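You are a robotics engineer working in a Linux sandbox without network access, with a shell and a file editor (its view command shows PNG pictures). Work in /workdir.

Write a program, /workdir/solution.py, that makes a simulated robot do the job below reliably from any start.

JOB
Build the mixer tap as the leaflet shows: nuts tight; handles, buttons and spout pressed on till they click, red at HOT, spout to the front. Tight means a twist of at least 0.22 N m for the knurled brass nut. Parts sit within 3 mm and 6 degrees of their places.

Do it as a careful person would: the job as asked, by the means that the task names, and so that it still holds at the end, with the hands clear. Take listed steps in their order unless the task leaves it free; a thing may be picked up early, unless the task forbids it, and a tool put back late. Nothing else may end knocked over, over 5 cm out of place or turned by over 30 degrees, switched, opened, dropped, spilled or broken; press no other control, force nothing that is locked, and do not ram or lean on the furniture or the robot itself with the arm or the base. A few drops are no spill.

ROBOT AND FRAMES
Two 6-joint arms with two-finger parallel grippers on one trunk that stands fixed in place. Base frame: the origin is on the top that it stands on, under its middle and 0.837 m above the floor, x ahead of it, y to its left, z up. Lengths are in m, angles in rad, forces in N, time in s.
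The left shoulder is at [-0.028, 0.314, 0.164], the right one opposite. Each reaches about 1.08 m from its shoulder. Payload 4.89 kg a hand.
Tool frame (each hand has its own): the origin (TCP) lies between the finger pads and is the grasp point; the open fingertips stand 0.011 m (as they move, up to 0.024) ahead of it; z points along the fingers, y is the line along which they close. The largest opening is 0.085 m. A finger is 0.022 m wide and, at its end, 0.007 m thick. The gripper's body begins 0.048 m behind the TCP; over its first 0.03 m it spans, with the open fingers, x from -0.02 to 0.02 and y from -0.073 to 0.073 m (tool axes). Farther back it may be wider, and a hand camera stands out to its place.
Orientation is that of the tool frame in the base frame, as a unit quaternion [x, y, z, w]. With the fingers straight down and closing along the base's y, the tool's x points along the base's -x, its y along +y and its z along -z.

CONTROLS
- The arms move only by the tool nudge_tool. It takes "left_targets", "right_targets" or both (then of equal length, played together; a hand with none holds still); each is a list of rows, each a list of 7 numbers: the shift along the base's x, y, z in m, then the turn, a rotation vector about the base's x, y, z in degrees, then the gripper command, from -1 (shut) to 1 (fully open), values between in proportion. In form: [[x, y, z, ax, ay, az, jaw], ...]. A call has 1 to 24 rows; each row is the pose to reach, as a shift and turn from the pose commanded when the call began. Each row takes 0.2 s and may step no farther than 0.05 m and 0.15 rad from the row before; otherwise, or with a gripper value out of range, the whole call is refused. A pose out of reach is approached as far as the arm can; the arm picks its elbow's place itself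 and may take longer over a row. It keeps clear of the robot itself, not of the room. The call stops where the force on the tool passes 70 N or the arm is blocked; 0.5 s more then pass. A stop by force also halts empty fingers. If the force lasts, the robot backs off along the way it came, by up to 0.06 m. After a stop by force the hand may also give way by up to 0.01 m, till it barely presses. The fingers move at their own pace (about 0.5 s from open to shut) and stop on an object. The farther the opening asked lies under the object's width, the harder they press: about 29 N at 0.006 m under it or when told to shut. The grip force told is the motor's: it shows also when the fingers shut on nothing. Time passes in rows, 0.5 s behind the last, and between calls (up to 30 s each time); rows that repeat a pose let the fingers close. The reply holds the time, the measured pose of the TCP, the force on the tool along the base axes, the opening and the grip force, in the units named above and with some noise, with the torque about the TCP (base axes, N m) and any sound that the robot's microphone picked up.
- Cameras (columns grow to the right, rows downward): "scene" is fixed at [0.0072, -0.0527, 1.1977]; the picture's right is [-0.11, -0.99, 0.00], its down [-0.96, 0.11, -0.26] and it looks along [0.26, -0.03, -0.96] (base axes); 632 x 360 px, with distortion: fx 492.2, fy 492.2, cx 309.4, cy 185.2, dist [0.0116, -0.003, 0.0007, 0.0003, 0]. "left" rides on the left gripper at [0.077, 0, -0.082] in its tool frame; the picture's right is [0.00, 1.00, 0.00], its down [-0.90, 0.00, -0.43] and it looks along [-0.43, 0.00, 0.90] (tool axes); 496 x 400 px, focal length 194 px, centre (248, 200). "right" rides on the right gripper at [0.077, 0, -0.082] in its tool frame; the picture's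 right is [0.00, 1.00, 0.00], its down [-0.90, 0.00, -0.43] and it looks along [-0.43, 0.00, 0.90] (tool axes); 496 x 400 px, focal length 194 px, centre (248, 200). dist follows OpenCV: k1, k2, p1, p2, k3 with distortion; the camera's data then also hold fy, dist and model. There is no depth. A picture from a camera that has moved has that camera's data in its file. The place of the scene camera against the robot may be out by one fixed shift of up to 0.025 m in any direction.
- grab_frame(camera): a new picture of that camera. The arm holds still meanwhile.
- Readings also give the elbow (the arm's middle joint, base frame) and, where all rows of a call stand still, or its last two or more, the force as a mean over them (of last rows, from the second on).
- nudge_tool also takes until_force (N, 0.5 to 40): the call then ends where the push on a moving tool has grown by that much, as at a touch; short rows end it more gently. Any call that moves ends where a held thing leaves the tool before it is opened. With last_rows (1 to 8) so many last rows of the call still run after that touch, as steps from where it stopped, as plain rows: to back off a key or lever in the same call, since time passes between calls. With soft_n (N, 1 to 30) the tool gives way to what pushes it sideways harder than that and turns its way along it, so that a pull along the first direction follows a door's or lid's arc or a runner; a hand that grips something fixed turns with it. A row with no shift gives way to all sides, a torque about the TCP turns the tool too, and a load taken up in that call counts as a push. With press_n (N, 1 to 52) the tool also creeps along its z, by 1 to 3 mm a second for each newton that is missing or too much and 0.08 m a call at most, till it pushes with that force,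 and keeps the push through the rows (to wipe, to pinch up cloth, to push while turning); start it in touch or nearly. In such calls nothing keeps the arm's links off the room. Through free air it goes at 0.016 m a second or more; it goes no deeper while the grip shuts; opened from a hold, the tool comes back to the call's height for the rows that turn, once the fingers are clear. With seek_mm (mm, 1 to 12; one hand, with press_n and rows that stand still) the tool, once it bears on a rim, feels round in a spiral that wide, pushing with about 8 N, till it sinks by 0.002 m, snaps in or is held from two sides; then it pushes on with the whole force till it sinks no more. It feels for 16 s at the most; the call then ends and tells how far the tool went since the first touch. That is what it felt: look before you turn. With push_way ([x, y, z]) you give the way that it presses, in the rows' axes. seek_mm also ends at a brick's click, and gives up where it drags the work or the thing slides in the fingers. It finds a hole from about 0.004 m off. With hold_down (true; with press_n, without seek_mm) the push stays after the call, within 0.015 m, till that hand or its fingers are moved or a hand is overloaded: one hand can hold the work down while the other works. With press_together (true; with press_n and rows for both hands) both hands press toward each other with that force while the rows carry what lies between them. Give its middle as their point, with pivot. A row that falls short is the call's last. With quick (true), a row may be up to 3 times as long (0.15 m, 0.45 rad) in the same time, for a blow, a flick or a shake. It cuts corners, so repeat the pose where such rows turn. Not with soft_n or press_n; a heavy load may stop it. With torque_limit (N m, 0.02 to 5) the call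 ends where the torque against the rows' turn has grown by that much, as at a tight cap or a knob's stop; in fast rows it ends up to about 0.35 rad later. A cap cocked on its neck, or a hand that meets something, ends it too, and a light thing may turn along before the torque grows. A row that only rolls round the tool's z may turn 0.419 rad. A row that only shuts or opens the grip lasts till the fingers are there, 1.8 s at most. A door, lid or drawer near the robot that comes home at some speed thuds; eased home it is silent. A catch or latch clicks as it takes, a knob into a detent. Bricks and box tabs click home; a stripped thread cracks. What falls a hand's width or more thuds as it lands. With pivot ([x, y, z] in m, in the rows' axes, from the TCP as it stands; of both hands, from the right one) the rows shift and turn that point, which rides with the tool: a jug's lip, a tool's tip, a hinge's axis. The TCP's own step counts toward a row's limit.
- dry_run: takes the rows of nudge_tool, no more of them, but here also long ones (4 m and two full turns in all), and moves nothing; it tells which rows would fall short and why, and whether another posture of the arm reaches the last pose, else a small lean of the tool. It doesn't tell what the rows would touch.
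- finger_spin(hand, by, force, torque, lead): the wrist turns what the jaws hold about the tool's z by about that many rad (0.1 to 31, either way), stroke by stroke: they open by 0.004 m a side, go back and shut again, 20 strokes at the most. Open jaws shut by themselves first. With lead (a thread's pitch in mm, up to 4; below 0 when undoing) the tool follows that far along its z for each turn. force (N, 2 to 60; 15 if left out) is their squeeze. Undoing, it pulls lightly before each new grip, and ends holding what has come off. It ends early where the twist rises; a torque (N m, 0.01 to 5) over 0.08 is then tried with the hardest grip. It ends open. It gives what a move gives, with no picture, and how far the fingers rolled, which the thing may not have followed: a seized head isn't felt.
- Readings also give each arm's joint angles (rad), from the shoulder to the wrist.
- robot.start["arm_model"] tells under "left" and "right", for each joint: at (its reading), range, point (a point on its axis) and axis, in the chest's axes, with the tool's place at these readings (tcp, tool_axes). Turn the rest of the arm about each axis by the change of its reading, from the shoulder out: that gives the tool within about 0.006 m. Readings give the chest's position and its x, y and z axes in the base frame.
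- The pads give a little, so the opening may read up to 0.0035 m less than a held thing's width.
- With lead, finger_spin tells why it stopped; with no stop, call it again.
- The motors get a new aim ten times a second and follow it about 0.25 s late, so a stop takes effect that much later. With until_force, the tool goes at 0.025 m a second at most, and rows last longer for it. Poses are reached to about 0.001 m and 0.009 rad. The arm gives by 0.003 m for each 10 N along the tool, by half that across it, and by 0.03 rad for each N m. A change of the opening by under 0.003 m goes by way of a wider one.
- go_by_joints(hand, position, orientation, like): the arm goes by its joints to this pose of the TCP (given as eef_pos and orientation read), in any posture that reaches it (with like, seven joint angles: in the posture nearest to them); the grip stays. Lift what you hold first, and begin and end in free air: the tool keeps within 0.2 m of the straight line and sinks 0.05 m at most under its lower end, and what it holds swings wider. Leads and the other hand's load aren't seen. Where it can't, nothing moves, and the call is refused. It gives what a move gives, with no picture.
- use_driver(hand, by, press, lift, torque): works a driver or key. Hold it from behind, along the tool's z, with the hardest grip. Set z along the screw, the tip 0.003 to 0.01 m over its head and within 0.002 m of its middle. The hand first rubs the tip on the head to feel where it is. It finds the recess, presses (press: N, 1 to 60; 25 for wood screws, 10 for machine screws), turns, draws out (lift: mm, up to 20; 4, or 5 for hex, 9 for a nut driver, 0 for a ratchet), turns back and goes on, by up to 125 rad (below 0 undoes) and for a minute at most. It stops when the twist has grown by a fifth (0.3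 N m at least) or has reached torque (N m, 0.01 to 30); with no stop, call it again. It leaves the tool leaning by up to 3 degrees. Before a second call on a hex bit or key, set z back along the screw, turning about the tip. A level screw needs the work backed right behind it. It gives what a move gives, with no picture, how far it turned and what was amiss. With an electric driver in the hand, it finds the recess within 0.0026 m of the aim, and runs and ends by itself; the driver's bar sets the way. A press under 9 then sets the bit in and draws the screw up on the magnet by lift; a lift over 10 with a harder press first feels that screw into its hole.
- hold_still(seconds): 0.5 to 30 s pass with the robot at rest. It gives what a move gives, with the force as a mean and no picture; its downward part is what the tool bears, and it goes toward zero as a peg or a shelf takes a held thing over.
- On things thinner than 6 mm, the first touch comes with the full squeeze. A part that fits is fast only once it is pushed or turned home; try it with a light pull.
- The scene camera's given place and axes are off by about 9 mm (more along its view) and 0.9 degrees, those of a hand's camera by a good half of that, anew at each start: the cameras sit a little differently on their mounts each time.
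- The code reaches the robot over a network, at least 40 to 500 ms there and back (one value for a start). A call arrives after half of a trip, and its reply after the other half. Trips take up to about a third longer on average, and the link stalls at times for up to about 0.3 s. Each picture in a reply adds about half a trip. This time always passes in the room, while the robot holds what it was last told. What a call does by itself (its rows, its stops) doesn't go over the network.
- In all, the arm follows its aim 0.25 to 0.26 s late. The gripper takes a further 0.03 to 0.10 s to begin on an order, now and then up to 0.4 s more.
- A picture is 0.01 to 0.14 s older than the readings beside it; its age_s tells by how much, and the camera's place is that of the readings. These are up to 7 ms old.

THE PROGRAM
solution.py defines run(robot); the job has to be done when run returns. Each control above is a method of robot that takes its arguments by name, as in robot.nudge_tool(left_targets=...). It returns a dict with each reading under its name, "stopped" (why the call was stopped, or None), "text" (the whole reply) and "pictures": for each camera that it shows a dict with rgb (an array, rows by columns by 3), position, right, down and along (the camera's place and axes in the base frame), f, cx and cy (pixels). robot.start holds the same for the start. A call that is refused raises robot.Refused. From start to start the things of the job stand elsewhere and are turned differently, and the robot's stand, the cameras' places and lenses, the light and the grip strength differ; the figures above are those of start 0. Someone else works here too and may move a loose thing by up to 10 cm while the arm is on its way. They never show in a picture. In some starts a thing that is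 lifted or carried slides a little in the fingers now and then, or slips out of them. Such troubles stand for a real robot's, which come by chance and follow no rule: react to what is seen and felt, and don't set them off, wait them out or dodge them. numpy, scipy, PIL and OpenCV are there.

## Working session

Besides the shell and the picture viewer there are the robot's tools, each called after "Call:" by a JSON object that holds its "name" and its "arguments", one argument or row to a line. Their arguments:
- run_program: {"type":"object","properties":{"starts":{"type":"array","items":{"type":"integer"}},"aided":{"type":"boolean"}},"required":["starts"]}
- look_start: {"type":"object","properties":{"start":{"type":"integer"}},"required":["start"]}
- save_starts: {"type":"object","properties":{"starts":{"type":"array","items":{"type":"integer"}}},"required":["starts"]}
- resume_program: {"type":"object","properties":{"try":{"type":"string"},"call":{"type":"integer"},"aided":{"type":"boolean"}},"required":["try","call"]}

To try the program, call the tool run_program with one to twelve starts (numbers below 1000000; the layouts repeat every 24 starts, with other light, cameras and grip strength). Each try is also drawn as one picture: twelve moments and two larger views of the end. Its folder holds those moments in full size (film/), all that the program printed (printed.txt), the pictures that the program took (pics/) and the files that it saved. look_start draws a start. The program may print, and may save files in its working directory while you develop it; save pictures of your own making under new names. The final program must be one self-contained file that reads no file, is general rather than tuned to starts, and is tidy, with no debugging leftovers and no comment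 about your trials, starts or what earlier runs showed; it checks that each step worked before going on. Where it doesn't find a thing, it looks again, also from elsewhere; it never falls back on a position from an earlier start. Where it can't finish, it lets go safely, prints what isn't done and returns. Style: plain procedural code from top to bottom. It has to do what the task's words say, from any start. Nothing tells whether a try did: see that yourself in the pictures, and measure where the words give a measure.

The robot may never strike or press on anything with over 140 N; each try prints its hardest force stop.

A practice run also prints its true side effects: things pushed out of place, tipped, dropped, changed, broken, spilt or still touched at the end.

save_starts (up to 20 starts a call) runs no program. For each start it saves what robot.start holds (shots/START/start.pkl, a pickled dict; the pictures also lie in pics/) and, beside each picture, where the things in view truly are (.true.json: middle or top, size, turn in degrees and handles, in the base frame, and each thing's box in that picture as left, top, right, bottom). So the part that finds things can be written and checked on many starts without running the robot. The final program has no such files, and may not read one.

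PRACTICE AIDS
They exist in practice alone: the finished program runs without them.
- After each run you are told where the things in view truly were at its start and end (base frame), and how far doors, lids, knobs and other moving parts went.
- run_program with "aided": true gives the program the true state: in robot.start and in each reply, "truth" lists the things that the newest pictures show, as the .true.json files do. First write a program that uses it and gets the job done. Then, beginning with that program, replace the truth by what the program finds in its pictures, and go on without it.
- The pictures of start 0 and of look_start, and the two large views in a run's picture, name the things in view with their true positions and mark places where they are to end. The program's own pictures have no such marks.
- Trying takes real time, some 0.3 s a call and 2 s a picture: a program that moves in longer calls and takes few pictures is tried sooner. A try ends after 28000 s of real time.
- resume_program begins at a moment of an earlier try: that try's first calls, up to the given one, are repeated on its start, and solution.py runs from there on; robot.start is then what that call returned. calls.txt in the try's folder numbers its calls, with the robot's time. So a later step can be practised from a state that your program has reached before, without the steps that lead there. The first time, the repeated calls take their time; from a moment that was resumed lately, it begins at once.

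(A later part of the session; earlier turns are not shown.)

```bash
cd /workdir && cat src/h_find.py src/i_look.py
```

```text
# ---------------------------------------------------------------- finding things

# Poses of each hand for looking over the whole top: x, y, z, yaw and lean (degrees).
LOOKOUTS = {"right": [(0.31, -0.54, 0.21, -170, 0), (0.37, -0.43, 0.22, -100, 0), (0.48, -0.38, 0.22, -45, -5), (0.47, -0.54, 0.22, 15, -10),
                      (0.36, -0.53, 0.22, 70, -10), (0.42, -0.26, 0.22, 0, 0), (0.43, -0.12, 0.23, 45, 10), (0.33, -0.04, 0.21, 100, -15),
                      (0.27, -0.12, 0.2, 170, 25), (0.3, -0.28, 0.21, 160, 0)],
            "left": [(0.28, 0.06, 0.21, 30, -15), (0.43, 0.03, 0.23, -20, 10), (0.4, -0.16, 0.22, -60, 0), (0.26, -0.3, 0.2, -90, 10),
                     (0.27, -0.2, 0.2, -160, 0), (0.25, 0.02, 0.2, -175, 25), (0.32, -0.05, 0.21, -110, -15)]}


CELLS = np.array([[(x, y, 0.0) for y in np.arange(-0.72, 0.27, 0.003)] for x in np.arange(0.05, 0.68, 0.003)])

# Colours against the counter's (brightness, red over green, green over blue) and how far they stray.
BRASS, CHROME = ((-0.7, 0.35, 1.35), (0.9, 0.25, 0.5)), ((-0.4, -0.05, -0.05), (0.9, 0.3, 0.45))
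COLOURS = {"seal": ((-0.6, 1.13, 0.33), (0.9, 0.25, 0.25)), "red button": ((-0.6, 1.8, -0.05), (0.9, 0.35, 0.25)),
           "blue button": ((-0.4, -0.72, -1.15), (0.9, 0.28, 0.3)), "nut": BRASS, "cartridge": BRASS,
           "collar": ((-1.3, -0.03, -0.08), (0.6, 0.2, 0.3)), "tray": ((-0.5, -0.37, -0.58), (0.7, 0.15, 0.2)),
           "plate": ((-0.75, -0.08, -0.15), (0.5, 0.12, 0.15)), "red dot": ((-0.5, 1.5, 0), (0.8, 0.45, 0.3))}

# How each kind of part may rest, likeliest first: its tilt and the step between the headings to try (degrees).
RESTS = {"seal": [(0, 360), (90, 36)], "red button": [(0, 360), (180, 360), (90, 30)], "blue button": [(0, 360), (180, 360), (90, 30)],
         "nut": [(0, 360), (25, 45), (180, 360), (90, 30)], "cartridge": [(0, 360), (101, 15), (78, 15)],
         "collar": [(0, 360), (25, 45), (90, 36)], "riser": [(0, 360), (93, 8)], "spout": [(0, 10), (90, 10), (-90, 10)],
         "handle": [(0, 52), (35, 15), (160, 15)], "spring": [(0, 360), (90, 24)], "cover": [(0, 360), (20, 45), (180, 360), (105, 30)]}
ON_PEDESTALS = ("seal", "red button", "blue button")
LEAST_LIKENESS = {"seal": (0.6, 0.4), "red button": (0.6, 0.3), "blue button": (0.5, 0.25), "nut": (0.58, 0.3), "cartridge": (0.45, 0.35),
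                  "collar": (0.55, 0.25), "riser": (0.46, 0.35), "spout": (0.45, 0.5), "handle": (0.39, 0.6), "spring": (0.44, 0.65),
                  "cover": (0.42, 0.7)}  # of a part's edges and of its colour


def look_over(hand):
    views = []
    for *tcp, yaw, lean in LOOKOUTS[hand]:
        go(hand, np.array(tcp), pointing(yaw * DEG, lean * DEG))
        views.append(take_view(hand))
    return views


def likeness(view, colours, kind):
    mean, stray = np.float32(COLOURS.get(kind, CHROME))
    return np.exp(-0.5 * (((colours - now.tint[view.hand] - mean) / stray) ** 2).sum(-1))


def worth(view, points):
    """How much a view tells about these places."""
    return in_sight(view, points, 0.003) * np.clip(1 - (length(points - view.place) / 0.6) ** 2, 0, 1)


def cell_worth(view):
    if view.cells is None:
        view.cells = cv2.resize(worth(view, CELLS[::4, ::4] + 0.015 * UP), CELLS.shape[1::-1])
    return view.cells


def best_views(views, place, count=6):
    worths = [worth(view, place[None])[0] for view in views]
    return [views[k] for k in np.argsort(worths)[::-1][:count] if worths[k] > 0]


def counter_tint(views):
    return np.median(np.vstack([sample(view.planes, project(view, CELLS))[(cell_worth(view) > 0.5) & (CELLS[..., 0] < 0.5)]
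                                for view in views]), 0)


def colour_map(views, kind, height):
    """For each cell, how much of this colour the views see at that height over it."""
    total = sum(cell_worth(view) * likeness(view, sample(view.planes, project(view, CELLS + height * UP)), kind) for view in views)
    return total / (sum(cell_worth(view) for view in views) + 0.15)


def at_cells(image, points):
    return sample(image.astype(np.float32), (points[..., 1::-1] - CELLS[0, 0, 1::-1]) / 0.003)


def peaks(image, count, apart=0.02):
    rows, columns = np.nonzero((image == maximum_filter(image, int(apart / 0.003) * 2 + 1)) & (image > 0))
    order = np.argsort(-image[rows, columns])[:count]
    return list(zip(rows[order], columns[order]))


def find_leaflet(points):
    """The block behind the leaflet's face, from the points matched on it."""
    face = points[(points[:, 0] > 0.42) & (points[:, 2] > 0.012)]
    feet = face[:, 0] - face[:, 2] * np.tan(LEAFLET_LEAN)
    if len(face) < 20:
        return now.leaflet
    foot = feet[(abs(feet[:, None] - feet) < 0.003).sum(1).argmax()]
    low, high = np.percentile(face[abs(feet - foot) < 0.004, 1], [1, 99])
    return leaflet_block(np.array([foot, (low + high) / 2, 0]), 2 * LEAFLET_WIDTH - min(high - low + 0.03, LEAFLET_WIDTH))


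def find_tray(views):
    blue = cv2.morphologyEx(np.uint8(colour_map(views, "tray", 0.01) > 0.35), cv2.MORPH_OPEN, np.ones((3, 3)))
    count, labels, sizes, _ = cv2.connectedComponentsWithStats(blue)
    if count < 2:
        raise Trouble("the tray is not to be seen")
    centre, (wide, long), angle = cv2.minAreaRect(np.float32(CELLS[labels == 1 + sizes[1:, 4].argmax()][:, :2]))
    tray = thing("tray", [*centre, 0], turn(UP * wrap((angle + 90 * (wide > long)) * DEG, np.pi)))
    (tray,), score = fit(views, [tray], [EX, EY], [UP], blurs=(4, 2, 1))
    if score < 0.3:
        raise Trouble("the tray is not to be seen")
    return tray


def body_at(centre, axes):
    return [thing("plate", centre, axes)] + [thing("socket", centre + axes[:, 0] * k * SOCKET_SPACING, axes) for k in (-1, 0, 1)]


def find_body(views):
    """The plate, its x from HOT to COLD, and the three sockets; found by the plate's dark face and its two dots."""
    red, blue, dark = (colour_map(views, kind, 0.013) for kind in ("red dot", "blue button", "plate"))
    face = np.array([(x, y, 0) for x in np.linspace(-0.11, 0.11, 12) for y in (-0.05, 0.046)])
    spins = turn(np.arange(0, 360, 1.5)[:, None] * DEG * UP)
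    guesses = []
    for cell in peaks(cv2.GaussianBlur(red, (0, 0), 1.5), 40):
        centres = CELLS[cell] - spins @ RED_DOT
        scores = at_cells(dark, carried(centres, spins, face)).mean(1) * at_cells(blue, carried(centres, spins, ring(0.004, 0, 5) + BLUE_DOT)).mean(1)
        guesses.append((scores.max() * min(red[cell], 0.15), centres[scores.argmax()], spins[scores.argmax()]))
    score, centre, axes = max(guesses, key=lambda guess: guess[0], default=(0, None, None))
    if score > 0.002:
        body, score = fit(best_views(views, centre, 8), body_at(centre, axes), [EX, EY], [UP], blurs=(3, 1.5, 1, 0.7))
    if score < 0.3:
        raise Trouble("the mixer body is not to be seen")
    return body


def on_slab(slab, points):
    return (abs((points - slab.origin) @ slab.axes)[..., :2] < slab.shape.slab[:2]).all(-1)


def ground_height(points):
    return np.maximum(*(on_slab(slab, points) * slab.shape.slab[2] for slab in (now.tray, now.tap[0])))


def edge_maps(view):
    """For twelve directions, how much clearer than usual thereabouts an edge lies at or beside each pixel."""
    if view.edges is None:
        uu, uv, vv = dot(view.du, view.du), dot(view.du, view.dv), dot(view.dv, view.dv)
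        maps = []
        for c, s, _ in np.float32(ring(1, 0, 24)[:12]):
            across = np.maximum(c * c * uu + 2 * c * s * uv + s * s * vv, 0)
            edge = np.maximum(np.sqrt(across) - 1.5 * np.sqrt(np.maximum(uu + vv - across, 0)), 0)
            maps.append(cv2.dilate(edge / (edge + 0.05), np.ones((3, 3))))
        view.edges = np.int8(100 * (np.array(maps) - 0.6 * cv2.GaussianBlur(np.mean(maps, 0), (0, 0), 4)))
    return view.edges


def edge_map(views, part, where, heights):
    """For the cells where it may be, how well the part's outline lies on edges with its middle over the cell."""
    total, weight = np.zeros(where.shape), np.full(where.shape, 0.3)
    rows, columns = np.nonzero(where)
    tiles = rows // 40 * 100 + columns // 40
    for tile in np.unique(tiles):
        cells = rows[tiles == tile], columns[tiles == tile]
        places = CELLS[cells] + heights[cells][:, None] * UP
        centre = places.mean(0)
        for view in sorted(views, key=lambda view: -cell_worth(view)[cells].mean())[:5]:
            points, normals = outline(view, [shifted(part, centre - level(middle_of(part)))], rough=True)
            pick = np.linspace(0, len(points) - 1, min(len(points), 48)).astype(int)
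            local = np.float32((points[pick] - centre) @ view.axes) + np.float32((places - view.place) @ view.axes)[:, None]
            u, v = (np.rint(view.centre[k] + view.f * local[..., k] / np.maximum(local[..., 2], 0.01)).astype(int) for k in (0, 1))
            maps, bins = edge_maps(view), np.rint(bearing(normals[pick]) / np.pi * 12).astype(int) % 12
            total[cells] += cell_worth(view)[cells] * maps[bins, np.clip(v, 0, maps.shape[1] - 1), np.clip(u, 0, maps.shape[2] - 1)].mean(1)
            weight[cells] += cell_worth(view)[cells]
    return total / weight / 100


def resting(kind, tilt, yaw):
    """A part at rest on the counter with this tilt; a tilted handle leans on two of its arms."""
    axes = turn(UP * yaw) @ turn(EX * tilt) @ turn(UP * np.pi / 4 * (kind == "handle"))
    balls = balls_of([thing(kind, np.zeros(3), axes)])
    return thing(kind, -UP * (balls[:, 2] - balls[:, 3]).min(), axes)


def colour_match(views, part):
    points = balls_of([part])[:, :3]
    if is_round(part):
        points += 0.25 * (middle_of(part) - points)
    seen = [likeness(view, sample(view.planes, project(view, points)[None])[0], part.kind)[in_sight(view, points)] for view in views]
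    return np.concatenate(seen + [[0]]).mean()


def is_round(part):
    return not part.shape.rods


def measure(views, part, others, blurs=(2, 1.5, 1, 0.7)):
    """A loose part's pose by the views and how well that fits them; upright and on its support where that fits as well."""
    spins = [] if is_round(part) else [part.axes[:, 2]]
    (free,), score = fit(views, [part], [EX, EY, UP], [*part.axes.T[:2], *spins], others, blurs)
    choices = [(score - 0.04, free)]
    if min(tilt_of(part.axes), tilt_of(free.axes)) < 20 * DEG:
        axes = turn(UP * bearing(free.axes[:, 0])) if spins else np.eye(3)
        origin = level(middle_of(free) - axes @ part.shape.middle)
        ground = ground_height(origin)
        for height in {ground, ground * (1.9 if part.kind in ON_PEDESTALS else 1)}:
            (upright,), score = fit(views, [thing(part.kind, origin + height * UP, axes)], [EX, EY], [UP] * len(spins), others, blurs[-3:])
            choices.append((score, upright))
    score, part = max(choices, key=lambda choice: choice[0])
    return part, score


def overlap(part, others):
    """Whether the part would reach into any of the others."""
    points = balls_of([part])[:, :3]
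    points = np.vstack([points, (points + middle_of(part)) / 2])
    return any(inside(other.shape, (points - other.origin) @ other.axes, 0.0015).mean() > 0.04 for other in others)


def sureness(views, part, score):
    """Over 1 where the edges and the colour speak for the part, and it rests on something; upside down is less likely."""
    edges, colour = LEAST_LIKENESS[part.kind]
    balls = balls_of([part])
    clearance = np.percentile(balls[:, 2] - balls[:, 3] - ground_height(balls[:, :3]), 2)
    odds = (clearance > -0.0045) * (0.9 if tilt_of(part.axes) > 125 * DEG else 1)
    return odds * score / edges * min(1, colour_match(views, part) / colour) ** 2


def candidates(views, kind, count, where, tilt, yaws):
    """Likely poses of parts that rest with this tilt and one of these headings, each with its sureness."""
    heights = ground_height(CELLS) * (1.8 if kind in ON_PEDESTALS else 1)
    poses = [resting(kind, tilt * DEG, yaw) for yaw in yaws]
    maps, found = np.array([edge_map(views, pose, where, heights) for pose in poses]), []
    guesses = [(poses[maps[:, cell[0], cell[1]].argmax()], cell) for cell in peaks(maps.max(0), count + 12, 0.015)]
    guesses = [shifted(pose, CELLS[cell] + heights[cell] * UP - level(middle_of(pose))) for pose, cell in guesses]
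    guesses = [guess for guess in guesses if not overlap(guess, things())
               and colour_match(best_views(views, middle_of(guess)), guess) > 0.5 * LEAST_LIKENESS[kind][1]]
    for guess in guesses[:count + 2]:
        near = best_views(views, middle_of(guess))
        part, score = measure(near, guess, things())
        found.append((sureness(near, part, score), part))
    return found


def find_parts(views, kind, count, where):
    """Up to so many parts of this kind that are not yet known, in these cells."""
    if kind in COLOURS:
        where = where & (maximum_filter(np.max([colour_map(views, kind, height) for height in (0.008, 0.017, 0.026)], 0), 5) > 0.3)
    searches = [(where, tilt, np.arange(0, 360, step) * DEG) for tilt, step in RESTS[kind]]
    if kind in ("riser", "spout", "handle"):
        yaws = {"riser": [0], "spout": range(0, 360, 90), "handle": range(0, 90, 15)}[kind]
        searches.insert(0, (where & on_slab(now.tray, CELLS), 0, bearing(now.tray.axes[:, 0]) + np.array(yaws) * DEG))
    found, doubtful = [], where
    for cells, tilt, yaws in searches:
        found += candidates(views, kind, count, cells & doubtful, tilt, yaws)
        chosen = []
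        for sure, part in sorted(found, key=lambda pair: -pair[0]):
            if sure > 1 and len(chosen) < count and not overlap(part, things() + [part for _, part in chosen]):
                chosen.append((sure, part))
        if len(chosen) == count and chosen[-1][0] > 1.1:
            doubtful = np.any([(length(level(CELLS - middle_of(part))) < 0.025) & (sure < 1.3) for sure, part in chosen], 0)
        if not doubtful.any():
            break
    return [part for _, part in chosen]


# ---------------------------------------------------------------- keeping track of things

def loose(kind):
    return [part for part in now.loose if part.kind == kind]


def missing(kind):
    """How many parts of this kind are still to be fitted and have no known place."""
    wanted = sum(step[0] == kind for step in STEPS)
    return wanted - sum(part.kind == kind for part in things() + [now.load] * bool(now.load))


def moved_with(parts, plate):
    spin = plate.axes @ parts[0].axes.T
    return [shifted(part, plate.origin - parts[0].origin, spin, parts[0].origin) for part in parts]


def refit_tap(views):
    """Follows the tap where it has slid a little. Tells whether it is there."""
    tap = slide(views, now.tap, [EX, EY], 0.005)
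    tap, score = fit(views, tap, [EX, EY], [UP], blurs=(2, 1, 0.7))
    if score > 0.4:
        now.tap = tap
    return score > 0.4


def take_stock(views):
    """Brings the places of the tray, the tap and the loose parts up to date with these views."""
    sight = sum(cell_worth(view) for view in views)
    shown = lambda part: at_cells(sight, middle_of(part)[None])[0] > 1.2
    if not now.tray or shown(now.tray) and fit(views, [now.tray], [EX, EY], [UP], blurs=(1,))[1] < 0.3:
        now.tray = find_tray(views)
    if not now.tap:
        now.tap = find_body(views)
    elif shown(now.tap[0]) and not refit_tap(best_views(views, now.tap[0].origin)):
        now.tap = moved_with(now.tap, find_body(views)[0])
    for part in filter(shown, now.loose):
        now.loose, near = without(now.loose, part), best_views(views, middle_of(part))
        part, score = measure(near, part, things())
        now.loose += [part] * bool(sureness(near, part, score) > 0.95)
    for kind in filter(missing, RESTS):
        now.loose += find_parts(views, kind, missing(kind), (sight > 0.3) & (room_gap(CELLS + 0.01 * UP) > 0))


def survey():
    """Looks over the whole top with both hands' cameras; the first time, also finds how the cameras sit, and the leaflet."""
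    views = {hand: look_over(hand) for hand in ([now.busy] if now.load else ["right", "left"])}
    if not now.tint:
        points = []
        for hand in HANDS:
            now.mount[hand], matched = calibrate(views[hand])
            now.tint[hand] = counter_tint([correct_view(view, now.mount[hand]) for view in views[hand]])
            points.append(matched)
        now.leaflet = find_leaflet(np.vstack(points))
    take_stock(sum(views.values(), []))
    now.floor = TRAVEL_FLOOR


def view_from(hand, tcp, tool):
    """A view from this pose, or from as near over it as there is room."""
    go(hand, tcp, tool)
    return take_view(hand)


def views_round(place, count=4):
    """Views of a place from several sides, by whichever hand gets there."""
    views, yaws = [], bearing(now.aim[now.busy][1][:, 0]) + np.pi + np.array([0, 90, 180, 270, 45, 135, 225, 315]) * DEG
    for hand in [now.busy] + [other(now.busy)] * (not now.load):
        for yaw in yaws:
            tcp, tool = level(place) - 0.04 * heading(yaw) + max(0.15, place[2] + 0.08) * UP, pointing(yaw)
            joints = joints_for(hand, tcp, tool)[None]
            if len(views) < count and not np.isnan(joints[0, 0]) and room_for(hand, joints, FULL_OPENING, [])[0] > 0.015:
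                try:
                    views.append(view_from(hand, tcp, tool))
                except Trouble:
                    lift_clear(hand)
    return views


def look_round(place):
    floor, now.floor = now.floor, 0.11
    try:
        take_stock(views_round(place))
    finally:
        now.floor = floor
```

```bash
cd /workdir && cat src/j_grip.py; cat src/z_run.py; cat devtail.py
```

```text
# ---------------------------------------------------------------- choosing a grip

# For each kind (mm): its width in the fingers, how near to its foot they may come, and the top of the band that they can hold.
GRIPS = {kind: np.array(measures) * MM for kind, measures in {
    "seal": (18, 1.5, 3.5), "cartridge": (17.8, 12.5, 26), "riser": (15, 55, 100), "nut": (35.4, 3, 15), "cover": (44, 5, 19),
    "handle": (37, 9, 22), "red button": (17.6, 2.5, 9), "blue button": (17.6, 2.5, 9), "spring": (24, 30, 60),
    "collar": (28, 2.5, 10), "spout": (16, 52, 85)}.items()}
ENOUGH_ROOM, LEAST_ROOM, RELEASE = 0.005, 0.002, 0.009


def grip_poses(kind, lean, ahead, rise, step=15):
    """Tool poses in a part's frame, from each side that it allows; the fingertips' middle is ahead of its axis by so much."""
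    width, low, _ = GRIPS[kind]
    sides = np.array({"handle": (45, 135, 225, 315), "spout": (0, 180, 90, 270)}.get(kind, range(0, 360, step))) * DEG
    tools = pointing(sides, lean)
    tips = heading(sides) * ahead * np.sign(lean) + UP * (low + rise + PAD_HALF_WIDTH * abs(np.sin(lean)))
    return tips - tools[..., 2] * tip_reach(width), tools


def grips_for(part):
    """The ways to hold a part as (drawback, lean, ahead, rise), best first; the drawback counts against the room round the hand."""
    width, low, top = GRIPS[part.kind]
    axis, tilt, grips = np.arange(low, top, 0.2 * MM)[:, None] * UP, tilt_of(part.axes), []
    leans = np.array([0, 7, 15, 25, 35, 45, 60, 75, 90, 110, 135, 180]) * DEG
    for lean, ahead, rise in itertools.product([*leans, *-leans[1:-1]], (0, 0.0035, 0.007), (0, 0.003, 0.012)):
        tcps, tools = grip_poses(part.kind, lean, ahead, rise)
        on_pad = (axis - tcps[0]) @ tools[0]
        held = ((abs(on_pad[:, 0]) < PAD_HALF_WIDTH) & (on_pad[:, 2] < tip_reach(width))).sum() * 0.2 * MM / min(top - low, 0.012)
        slant = abs(abs(lean) - tilt) if tilt > 1 else abs(lean)
        if held > 0.4 and (lean or not ahead) and abs(abs(lean) - tilt) < 62 * DEG:
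            grips.append((0.003 * slant * (3 if part.kind == "handle" else 1) + 0.0003 * (lean < 0) + 0.002 * (1 - min(held, 1))
                          + 0.05 * (ahead + rise), lean, ahead, rise))
    return sorted(grips)


def room_for(hand, joints, width, parts):
    """For each posture, the room round the hand and the arm; -1 where it meets the robot."""
    return np.where(robot_gap(hand, joints, width, PARKED[other(hand)]) > 0, scene_gap(hand, joints, width, parts), -1)


def obstacles(handled):
    """All things; those being handled are known best, so the hand may come nearer to them."""
    shrunk = [thing(part.kind, part.origin, part.axes) for part in handled]
    for part in shrunk:
        part.shape = SimpleNamespace(**{**vars(part.shape), "balls": part.shape.balls - [0, 0, 0, 0.003]})
    return [part for part in things() if not any(part is each for each in handled)] + shrunk


def approaches(hand, part, poses, width, parts, height):
    """These grips on a part, each with the arm's posture and the least room on the way straight down from this much higher."""
    axes = frame_about(part.axes[:, 2]) if is_round(part) else part.axes
    tcps, tools, rises = part.origin + poses[0] @ axes.T, axes @ poses[1], np.array([0, 0.01, 0.025, *np.linspace(0.045, height, 3)])
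    joints = joints_for(hand, tcps[:, None] + rises[:, None] * UP, np.repeat(tools[:, None], len(rises), 1))
    fair = (abs(np.diff(joints, axis=1)) < 0.6).all((1, 2)) & (abs(tools[:, 2, 1]) < 0.18) & (tools[:, 2, 2] < -0.45)
    rooms = np.where(fair, 2 * ENOUGH_ROOM, -1.0)
    for k in range(len(rises)):
        clear = rooms > LEAST_ROOM
        if clear.any():
            rooms[clear] = np.minimum(rooms[clear], room_for(hand, joints[clear, k], width, parts))
    return SimpleNamespace(tcps=tcps, tools=tools, joints=np.nan_to_num(joints[:, 0]), rooms=np.where(rooms > LEAST_ROOM, rooms, -1))


def stack_under(place):
    return [part for part in now.tap[1:] if length(level(part.origin - place)) < 0.02]


def top_over(place):
    """The height of what stands at a place."""
    return max([place[2]] + [part.origin[2] + part.shape.height for part in stack_under(place)])


def plan_move(part, goal):
    """The hand, opening and tool poses with the most room for taking a part up and putting it at a goal; None if there are none."""
    width, best, least = GRIPS[part.kind][0], None, -0.1
    at_part, at_goal = obstacles([part]), without(obstacles(stack_under(goal.origin)), part)
    drop = max(0.08, top_over(goal.origin) + 0.03 - goal.origin[2])
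    for (drawback, *grip), hand, spare in itertools.product(grips_for(part), (now.busy, other(now.busy)), (0.014, 0.008)):
        drawback += 0.0005 * (hand != now.busy) + 0.0015 * (spare < 0.01)
        if ENOUGH_ROOM - drawback <= least or abs(abs(grip[0]) - tilt_of(goal.axes)) > 62 * DEG:
            continue
        poses = grip_poses(part.kind, *grip)
        takes = approaches(hand, part, poses, width + spare, at_part, 0.08)
        if takes.rooms.max() - drawback <= least:
            continue
        puts = approaches(hand, shifted(goal, 0.002 * UP), poses, width + RELEASE, at_goal, drop)
        rooms = np.minimum(takes.rooms[:, None], puts.rooms)
        if part.kind == "spout":
            rooms = np.where(np.eye(4), rooms - [0, 0.0005, 0.003, 0.003], -1)
        rolls = abs(takes.joints[:, 5:] - puts.joints[:, 5]) + abs(takes.joints[:, 5:] - joints_of(hand)[5])
        merits = 5 * np.minimum(rooms, ENOUGH_ROOM) + takes.rooms[:, None] + puts.rooms - 0.0005 * rolls
        i, j = np.unravel_index(merits.argmax(), merits.shape)
        if min(rooms[i, j], ENOUGH_ROOM) - drawback > least:
            least = min(rooms[i, j], ENOUGH_ROOM) - drawback
            best = SimpleNamespace(part=part, goal=goal, hand=hand, opening=width + spare, merit=least, grip=grip, room=rooms[i, j],
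                                   tcp=takes.tcps[i], tool=takes.tools[i], last_tool=puts.tools[j])
    return best


def free_spots(part):
    """Clear, flat places between the tray and the tap or on the tray, the roomier and nearer first."""
    corners = now.tray.origin + (now.tray.shape.slab * [[1, 1, 0], [-1, 1, 0], [-1, -1, 0], [1, -1, 0]]) @ now.tray.axes.T
    hull = cv2.convexHull(np.float32([*corners, now.tap[0].origin])[:, :2].copy())
    spots = np.array([cell for cell in CELLS[::4, ::4].reshape(-1, 3) if cv2.pointPolygonTest(hull, tuple(cell[:2]), True) > 0.02])
    balls = balls_of(without(things(), part))
    gaps = cdist(spots[:, :2], balls[:, :2]) - balls[:, 3]
    merits = np.minimum(gaps.min(1), 0.045) + 0.3 * np.minimum(gaps[:, balls[:, 2] > 0.02].min(1), 0.1) - 0.03 * length(spots - part.origin)
    merits[(gaps.min(1) < 0.024) | on_slab(now.tap[0], spots) | (room_gap(spots + 0.1 * UP) < 0.08)] = -1
    chosen = []
    for k in np.argsort(-merits):
        if merits[k] > -1 and len(chosen) < 4 and all(length(level(spots[k] - spot)) > 0.05 for spot in chosen):
            chosen.append(spots[k] + ground_height(spots[k]) * UP)
    return chosen


def plan_standing(part, spots):
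    return next(filter(None, (plan_move(part, thing(part.kind, spot)) for spot in spots)), None)


def plan_relay(part):
    """A move that stands an awkward part on a free spot, or else lays it there so that it can be stood up next."""
    spots, tilt = free_spots(part), tilt_of(part.axes)
    plan = plan_standing(part, spots)
    for spot, yaw in itertools.product(spots if tilt > 1 else [], np.arange(0, 360, 45) * DEG):
        if not plan:
            lying = resting(part.kind, tilt if tilt < 2 else np.pi / 2, yaw)
            lying = shifted(lying, spot - level(middle_of(lying)))
            plan = plan_standing(lying, [spot]) and plan_move(part, lying)
    return plan


def plan_turning(nut):
    """The hand and the tool poses round a nut's foot, clockwise, of the longest stroke that there is room for."""
    best, most, parts = None, 0, obstacles(stack_under(nut.origin)[:1] + [nut])
    for lean, hand in itertools.product(np.array([0, 27, 35, -27, -35]) * DEG, (now.busy, other(now.busy))):
        ease = 1 - 0.3 * abs(lean) - 0.1 * (hand != now.busy)
        if 11 * ease > most:
            tcps, tools = grip_poses("nut", lean, 0.004, 0, step=10)
            ways = approaches(hand, nut, (tcps[::-1], tools[::-1]), GRIPS["nut"][0] + RELEASE, parts, top_over(nut.origin) - 0.03)
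            roomy = ways.rooms > 0.0035
            onward = roomy & np.roll(roomy, -1) & (abs(np.roll(ways.joints, -1, 0) - ways.joints) < 0.45).all(1)
            counts = np.array([np.append(np.roll(onward, -first), False).argmin() for first in range(36)])
            first, count = counts.argmax(), counts.max()
            if count >= 4 and min(count, 11) * ease > most:
                stroke = (first + max(count - 12, 0) // 2 + np.arange(min(count, 12) + 1)) % 36
                most, best = min(count, 11) * ease, (hand, ways.tcps[stroke] - nut.origin, ways.tools[stroke])
    if not best:
        raise Trouble("there is no room to turn the nut")
    return best


def begin(robot):
    now.robot, now.reading, now.busy, now.load, now.clicked = robot, robot.start, None, None, False
    now.aim = {hand: pose_of(hand) for hand in HANDS}
    now.jaw = {hand: FULL_OPENING for hand in HANDS}
    now.mount = {hand: np.zeros(6) for hand in HANDS}
    now.tray, now.tap, now.loose, now.tint = None, [], [], {}
    now.floor, now.leaflet = 0.14, leaflet_block(np.array([0.49, -0.2, 0]), 0.7)


def recover():
    hand = now.busy
    if now.load and width_of(hand) < now.held_width * 0.5:
        now.load = None
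        now.jaw[hand] = 0.05
        lift_clear(hand)
        look_round(level(pose_of(hand)[0]))
    lift_clear(hand)


def persist(step, *arguments):
    for attempt in range(2):
        try:
            return step(*arguments)
        except Trouble as trouble:
            last = trouble
            log("TROUBLE", trouble)
            recover()
    raise last


def run(robot):
    begin(robot)
    try:
        persist(survey)
        for kind, station in STEPS:
            persist(fit_part, kind, station)
            if kind == "nut":
                persist(tighten, station)
        park(now.busy)
    except (Trouble, SystemError) as trouble:
        print("Not done:", kind, station, trouble)


# ---- development only
import pickle, time as _time
np.set_printoptions(precision=4, suppress=True, linewidth=200)
_D = dict(n=0, score=0, calls=0, t0=_time.time())
def log(*a):
    with open('log.txt', 'a') as f: print('[%d %.0fs]' % (_D['calls'], now.reading['clock']), *a, file=f)
_call = call
def call(name, **kw):
    r = _call(name, **kw); _D['calls'] += 1; _D['last'] = r
    h = kw.get('hand') or kw.get('camera') or ('left' if 'left_targets' in kw else 'right')
    if name == 'grab_frame' or kw.get('seconds') == 0.5: return r
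    opt = {k: v for k, v in kw.items() if not k.endswith('_targets')}
    extra = {k: str(v)[:260] for k, v in r.items() if not k.startswith(('left_', 'right_', 'chest', 'head ', 'left joints', 'right joints')) and k not in ('text', 'clock', 'truth', 'pictures') and v is not None}
    extra = {k: v for k, v in extra.items() if not k.startswith('stopped in')}
    if 'stopped' in extra: extra['stopped'] = extra['stopped'].replace("the force on the tool changed by as much as was asked; the commanded pose now lies on the row's line, as far along as the tool got", 'touch')
    if 'reach' in r['text'] or name == 'dry_run': extra['text'] = ' | '.join(l for l in r['text'].split('\n') if 'reach' in l)[:300]
    R = now.reading
    log('   .', name[:5], h, len(kw.get(h + '_targets', [])), opt or '', np.round(np.array(R[h + '_eef_pos']) * 1000, 1), 'F', R[h + '_wrist_force'], 'w', R[h + '_grip_width'], ('foot %s' % _mm(held_part(h).origin - min((level(p.origin) for p in now.tap[1:4]), key=lambda o: length(o - held_part(h).origin))) if now.load and ('until_force' in kw or 'press_n' in kw) else ''), 'T %.2f' % R[h + '_torque'][2] if 'torque_limit' in kw else '', extra or '')
    return r
_take_view = take_view
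def take_view(hand):
    v = _take_view(hand); r = _D['last']; _D['n'] += 1
    d = dict(r['pictures'][hand]); d['truth'] = r.get('truth'); d['read'] = {k: x for k, x in now.reading.items() if k not in ('pictures', 'truth')}
    d['mount'] = now.mount.get(hand); d['robot'] = v.robot; d['held'] = [(p.kind, p.origin, p.axes) for p in v.held]
    d['things'] = [(p.kind, p.origin, p.axes) for p in things()]
    v.name = f"s{_D['n']:03d}_{hand}"; v.truth = d['truth']
    pickle.dump(d, open(v.name + '.pkl', 'wb')); log('   view', v.name)
    return v
_KIND={'orange seal':'seal','valve cartridge':'cartridge','bell cover':'cover','riser pipe':'riser','coil spring':'spring','black collar':'collar','knurled brass nut':'nut','cross handle':'handle','swan neck':'spout','mixer body':'plate'}
def _mm(v): return np.round(np.array(v) / MM, 1)
def _truth(p):
    T = [t for t in _D.get('truth') or [] if _KIND.get(t['name'], t['name']) == p.kind]
    if not T: return ''
    t = min(T, key=lambda t: length(middle_of(p) - t['centre']))
    return 'TRUTH-est %s tilt %s yaw %s' % (_mm(t['centre'] - middle_of(p)), t['tilt'], t['yaw'])
def _wrap(name, before=None, after=None):
    f = globals()[name]
    def g(*a, **k):
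        m = before(*a, **k) if before else None
        r = f(*a, **k)
        if after: after(r, m, *a, **k)
        return r
    globals()[name] = g
_wrap('check_seated', after=lambda r, m, h, p: log('PLACED', p.kind, _truth(p)))
_wrap('take_view', after=lambda r, m, h: _D.update(truth=r.truth))
_wrap('fit_part', before=lambda k, s: log('=====', k, s))
_wrap('tighten', before=lambda s: log('===== tighten', s))
_wrap('look_round', before=lambda p: log('LOOK ROUND', _mm(p)))
_wrap('survey', before=lambda: log('SURVEY'), after=lambda r, m: log('mount', now.mount))
_wrap('take_stock', after=lambda r, m, v: log('stock', [(p.kind, *np.round(middle_of(p) / MM).astype(int).tolist(), int(tilt_of(p.axes) / DEG)) for p in now.loose + now.tap[:1]], 'missing', [k for k in RESTS if missing(k)]))
_wrap('take', before=lambda p: log('plan', p.part.kind, p.hand, 'lean %.0f' % (p.grip[0] / DEG), p.grip[1:], 'room %.1f' % (p.room / MM), 'open %.0f' % (p.opening / MM), 'tilt %.0f' % (tilt_of(p.part.axes) / DEG), _mm(p.part.origin), '->', _mm(p.goal.origin)), after=lambda r, m, p: log('load', _mm(now.load.origin), now.load.axes[:, 2]))
_wrap('fit', after=lambda r, m, *a, **k: _D.update(score=r[1]))
_wrap('colour_match', after=lambda r, m, v, p: len(v) == 1 and log('  colour %.2f score %.2f' % (r, _D['score']), p.kind))
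_wrap('look_closer', after=lambda r, m, h, p: log('closer', _mm(r.origin - p.part.origin), _truth(r)))
_wrap('refit_load', before=lambda v: now.load, after=lambda r, m, v: log('refit_load score %.2f' % r, _mm(now.load.origin - m.origin), 'turn', np.round(turn_between(m.axes, now.load.axes) / DEG, 1), _truth(v.held[0])))
_wrap('refit_tap', before=lambda v: now.tap[0], after=lambda r, m, v: log('refit_tap %.2f' % _D['score'], _mm(now.tap[0].origin - m.origin), '%.2f' % (turn_between(m.axes, now.tap[0].axes)[2] / DEG)))
_wrap('guide_at', after=lambda r, m, v, s: log('guide %.2f' % _D['score'], r.kind, 'top-socket', _mm(level(r.origin + r.axes[:, 2] * r.shape.height - now.tap[s].origin)), _truth(r)))
_wrap('lower_onto', after=lambda r, m, h, t, g, s: log('seated foot', _mm(held_part(h).origin - level(now.tap[s].origin)), 'clicked', now.clicked))
_wrap('plan_turning', after=lambda r, m, n: log('turning', r[0], 'lean %.0f' % (np.arcsin(-r[2][0][2, 0]) / DEG), len(r[1]) * 10 - 10))
_run = run
def run(robot):
    import traceback
    try: _run(robot); log('END')
    except Exception: log(traceback.format_exc()); print('CRASH')
```

```bash
cd /workdir && cat src/k_steps.py
```

```text
# ---------------------------------------------------------------- taking and setting down

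def look_closer(hand, plan):
    """The part as the hand sees it from over its place."""
    view, others = view_from(hand, plan.tcp, plan.tool), without(things(), plan.part)
    hinges = [] if is_round(plan.part) and tilt_of(plan.part.axes) < 0.1 else [UP]
    (part,), score = fit([view], slide([view], [plan.part], [EX, EY], 0.004, others), [EX, EY], hinges, others)
    now.loose = without(now.loose, plan.part)
    if score < 0.85 * LEAST_LIKENESS[part.kind][0] or colour_match([view], part) < 0.15 * LEAST_LIKENESS[part.kind][1]:
        look_round(middle_of(part))
        raise Trouble(f"the {part.kind} is not where it was")
    now.loose.append(part)
    return part


def take(plan):
    hand, width = plan.hand, GRIPS[plan.part.kind][0]
    now.jaw[hand] = plan.opening
    part = look_closer(hand, plan)
    spin = part.axes @ plan.part.axes.T
    tcp, tool = part.origin + spin @ (plan.tcp - plan.part.origin), spin @ plan.tool
    straight(hand, tcp * [1, 1, 0] + now.aim[hand][0] * UP, tool)
    come_down(hand, tcp, tool)
    set_jaw(hand, 0)
    if not -0.0045 < width_of(hand) - width < 0.0035:
        let_go(hand, plan.opening)
        look_round(middle_of(part))
        raise Trouble(f"the fingers did not get the {part.kind}")
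    tcp, held_tool = pose_of(hand)
    load = shifted(part, -held_tool.T @ tcp, held_tool.T)
    load = shifted(load, np.zeros(3), turn(turn_between(load.axes, tool.T @ part.axes) * [1, 0, 1]), tip_reach(width) * UP)
    now.loose, now.held_width = without(now.loose, part), width_of(hand)
    now.load = shifted(load, -load.origin * EY)
    straight(hand, now.aim[hand][0] + 0.02 * UP, step=0.005)


def let_go(hand, opening):
    now.load = None
    set_jaw(hand, opening)
    lift_clear(hand)


def tool_for(goal, tool):
    """The tool's axes, near to these, in which it holds its load as the goal stands."""
    tool = turn(np.cross(tool @ now.load.axes[:, 2], goal.axes[:, 2])) @ tool
    if not is_round(goal):
        x = goal.axes.T @ tool @ now.load.axes[:, 0]
        tool = turn(-goal.axes[:, 2] * wrap(bearing(x), np.pi / 2)) @ tool
    return tool


def refit_load(view):
    """Follows the held part where it has slid down or swung in the fingers."""
    (held,), view.held = view.held, []
    hinges = [view.tool[:, 1], held.axes[:, 2]] * (held.kind == "spout")
    (part,), score = fit([view], slide([view], [held], [UP], 0.003), [UP], hinges, about=view.tcp + view.tool[:, 2] * 0.015)
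    view.held = [part if hinges or held.origin[2] - part.origin[2] > 0.0022 else held]
    now.load = shifted(view.held[0], -view.tool.T @ view.tcp, view.tool.T)
    return score


def set_down(plan):
    """Puts the load on a free spot and looks how it has come to rest."""
    hand, goal = plan.hand, plan.goal
    tool = tool_for(goal, plan.last_tool)
    tcp = goal.origin - tool @ now.load.origin
    go(hand, tcp, tool)
    come_down(hand, tcp + 0.008 * UP, tool)
    straight(hand, tcp - 0.008 * UP, step=0.0012, until_force=2.5)
    now.loose.append(goal)
    let_go(hand, GRIPS[goal.kind][0] + 0.014)
    look_round(middle_of(goal))


# ---------------------------------------------------------------- the job

HOT, MIDDLE, COLD = 1, 2, 3
STEPS = [("seal", HOT), ("seal", MIDDLE), ("seal", COLD), ("cartridge", HOT), ("cartridge", COLD), ("riser", MIDDLE),
         ("nut", HOT), ("nut", COLD), ("nut", MIDDLE), ("cover", HOT), ("cover", COLD), ("handle", HOT), ("handle", COLD),
         ("red button", HOT), ("blue button", COLD), ("spring", MIDDLE), ("collar", MIDDLE), ("spout", MIDDLE)]
# For each kind: the height of its foot (mm) where its fit gets close, where the fingers let go and where it ends; the push (N).
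SEATS = {kind: np.array(measures) * [MM, MM, MM, 1] for kind, measures in {
    "seal": (62, 55.5, 42, 0), "cartridge": (56, 48, 48, 14), "riser": (56, 48, 48, 14), "nut": (59, 53, 48.5, 5),
    "cover": (54, 46, 46, 5), "handle": (90, 82, 82, 10), "red button": (111, 105, 105, 10), "blue button": (111, 105, 105, 10),
    "spring": (72, 63.5, 63.5, 0), "collar": (132, 123.5, 123.5, 0), "spout": (146, 134, 134, 12)}.items()}
CLICKING = ("handle", "red button", "blue button", "spout")
DOWN = [0, 0, -1]
ASIDES = np.vstack([np.zeros(3), ring(0.0011, 0, 7)[np.arange(7) * 3 % 7], ring(0.0023, 0, 11)[np.arange(11) * 4 % 11]])


def seat_of(kind, station):
    axes = now.tap[0].axes @ turn(UP * -np.pi / 2 * (kind == "spout"))
    return thing(kind, level(now.tap[station].origin) + SEATS[kind][1] * UP, axes)


def fetch(kind, station):
    """Takes up a part of this kind in a grip that it can be fitted from, setting it down elsewhere first if need be."""
    for _ in range(4):
        if not loose(kind):
            survey()
        direct = [part for part in loose(kind) if tilt_of(part.axes) < 4 * DEG or kind == "spout"]
        plan = max(filter(None, (plan_move(part, seat_of(kind, station)) for part in direct)), key=lambda plan: plan.merit, default=None)
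        if plan:
            take(plan)
            return plan
        plan = next(filter(None, map(plan_relay, loose(kind))), None)
        if not plan:
            break
        take(plan)
        set_down(plan)
    raise Trouble(f"no {kind} can be got hold of")


def guide_at(view, station):
    """The tallest part at a station, as this view shows it."""
    stack = stack_under(now.tap[station].origin)
    guide = max(stack, key=lambda part: part.origin[2] + part.shape.height)
    others = without(now.tap, guide)
    if guide.kind == "riser":
        (seen,), score = fit([view], [guide], [], [EX, EY], others, (3, 1.5, 1, 0.7), guide.origin)
    else:
        (seen,), score = fit([view], [guide], [EX, EY], [], others)
    return seen if score > 0.35 else guide


def sight_station(hand, tool, kind, station):
    """Looks past the load at its station, and gives the part there that is to guide it."""
    for _ in range(2):
        place = now.tap[station].origin
        foot = level(place) + (top_over(place) + 0.02) * UP - 0.03 * unit(level(tool[:, 0]))
        view = view_from(hand, foot - tool @ now.load.origin, tool)
        refit_load(view)
        if refit_tap([view]):
            return guide_at(view, station)
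        look_round(now.tap[0].origin)
    raise Trouble("the tap is not where it was")


def lower_onto(hand, tool, guide, station):
    """Lowers the load along its guide till it is seated. Where it bears on a rim, it is lifted and tried a little to the side."""
    kind, socket = now.load.kind, level(now.tap[station].origin)
    close, seated, _, push = SEATS[kind]

    def tcp_at(height):
        along = guide.origin + guide.axes[:, 2] * (height - guide.origin[2])
        return ((along + socket + height * UP) / 2 if kind == "nut" and height < 0.075 else along) - tool @ now.load.origin

    go(hand, tcp_at(top_over(socket)), tool)
    come_down(hand, tcp_at(top_over(socket) + 0.003), tool)
    lowest, centre, aside, asides = 1.0, np.zeros(3), np.zeros(3), iter(ASIDES)
    while aside is not None:
        touched = not straight(hand, tcp_at(seated - 0.004) + centre + aside, tool, step=0.0012, until_force=3.5)
        if push and not now.clicked and (touched or kind in CLICKING):
            stay(hand, 6, press_n=push, push_way=DOWN)
        height = held_part(hand).origin[2]
        if kind in CLICKING and height < close - 0.002 and not now.clicked:
            stay(hand, 8, press_n=22, push_way=DOWN)
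        if height < (seated + close) / 2 or now.clicked:
            return
        if height < lowest - 0.002:
            lowest, centre, asides = height, centre + aside, iter(ASIDES)
        aside = next(asides, None)
        straight(hand, now.aim[hand][0] + 0.004 * UP)
        if aside is not None:
            home_in(hand, tcp_at(height + 0.003) + centre + aside, tool)
    raise Trouble(f"the {kind} does not go down to its seat")


def fit_part(kind, station):
    if not now.load:
        now.plan = fetch(kind, station)
    plan, hand, now.clicked = now.plan, now.busy, False
    guide = sight_station(hand, plan.last_tool, kind, station)
    seat = seat_of(kind, station)
    lower_onto(hand, tool_for(seat, plan.last_tool), guide, station)
    seat.origin = level(held_part(hand).origin + seat.origin) / 2 + SEATS[kind][1 if kind == "nut" else 2] * UP
    now.tap.append(seat)
    let_go(hand, GRIPS[kind][0] + RELEASE)
    check_seated(hand, seat)


def check_seated(hand, part):
    view = take_view(hand)
    refit_tap([view])


def tighten(station):
    """Turns the nut down stroke by stroke till it holds the twist."""
    nut = stack_under(now.tap[station].origin)[-1]
    hand, tcps, tools = plan_turning(nut)
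    opening = GRIPS["nut"][0] + RELEASE
    now.jaw[hand] = opening
    refit_tap([view_from(hand, nut.origin + tcps[0], tools[0])])
    foot = level(now.tap[station].origin) + nut.origin * UP
    come_down(hand, foot + tcps[0], tools[0])
    sweep, turned = (len(tcps) - 1) * 10 * DEG, 0.0

    def arc(start, end, step, sink=0.0):
        angles = np.linspace(start, end, int(np.ceil(abs(end - start) / step)) + 1)[1:]
        return [(foot + turn(-UP * angle) @ tcps[0] - UP * sink * (angle - start), turn(-UP * angle) @ tools[0]) for angle in angles]

    def angle_now():
        return -turn_between(tools[0], pose_of(hand)[1])[2]

    pitch, snug = 0.0015 / (2 * np.pi), False
    while turned < 12 * np.pi:
        set_jaw(hand, 0)
        if abs(width_of(hand) - GRIPS["nut"][0]) > 0.004:
            let_go(hand, opening)
            raise Trouble("the fingers did not get the nut")
        if snug:
            play(hand, arc(0, min(sweep, 50 * DEG), 3 * DEG), torque_limit=0.33)
        else:
            play(hand, arc(0, sweep, 8 * DEG, pitch), torque_limit=0.15)
        twist, angle = now.reading[hand + "_torque"][2], angle_now()
        force = level(force_on(hand))
        foot += -UP * pitch * angle * (foot[2] > SEATS["nut"][2]) + force * 0.0001 * (length(force) > 4)
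        turned += angle
        set_jaw(hand, opening)
        if snug and twist > 0.26:
            break
        snug = angle < sweep - 6 * DEG or twist > 0.12
        play(hand, arc(angle, 0, 8 * DEG))
    now.tap = without(now.tap, nut) + [thing("nut", level(now.tap[station].origin) + SEATS["nut"][2] * UP)]
    lift_clear(hand)
    take_view(hand)
```

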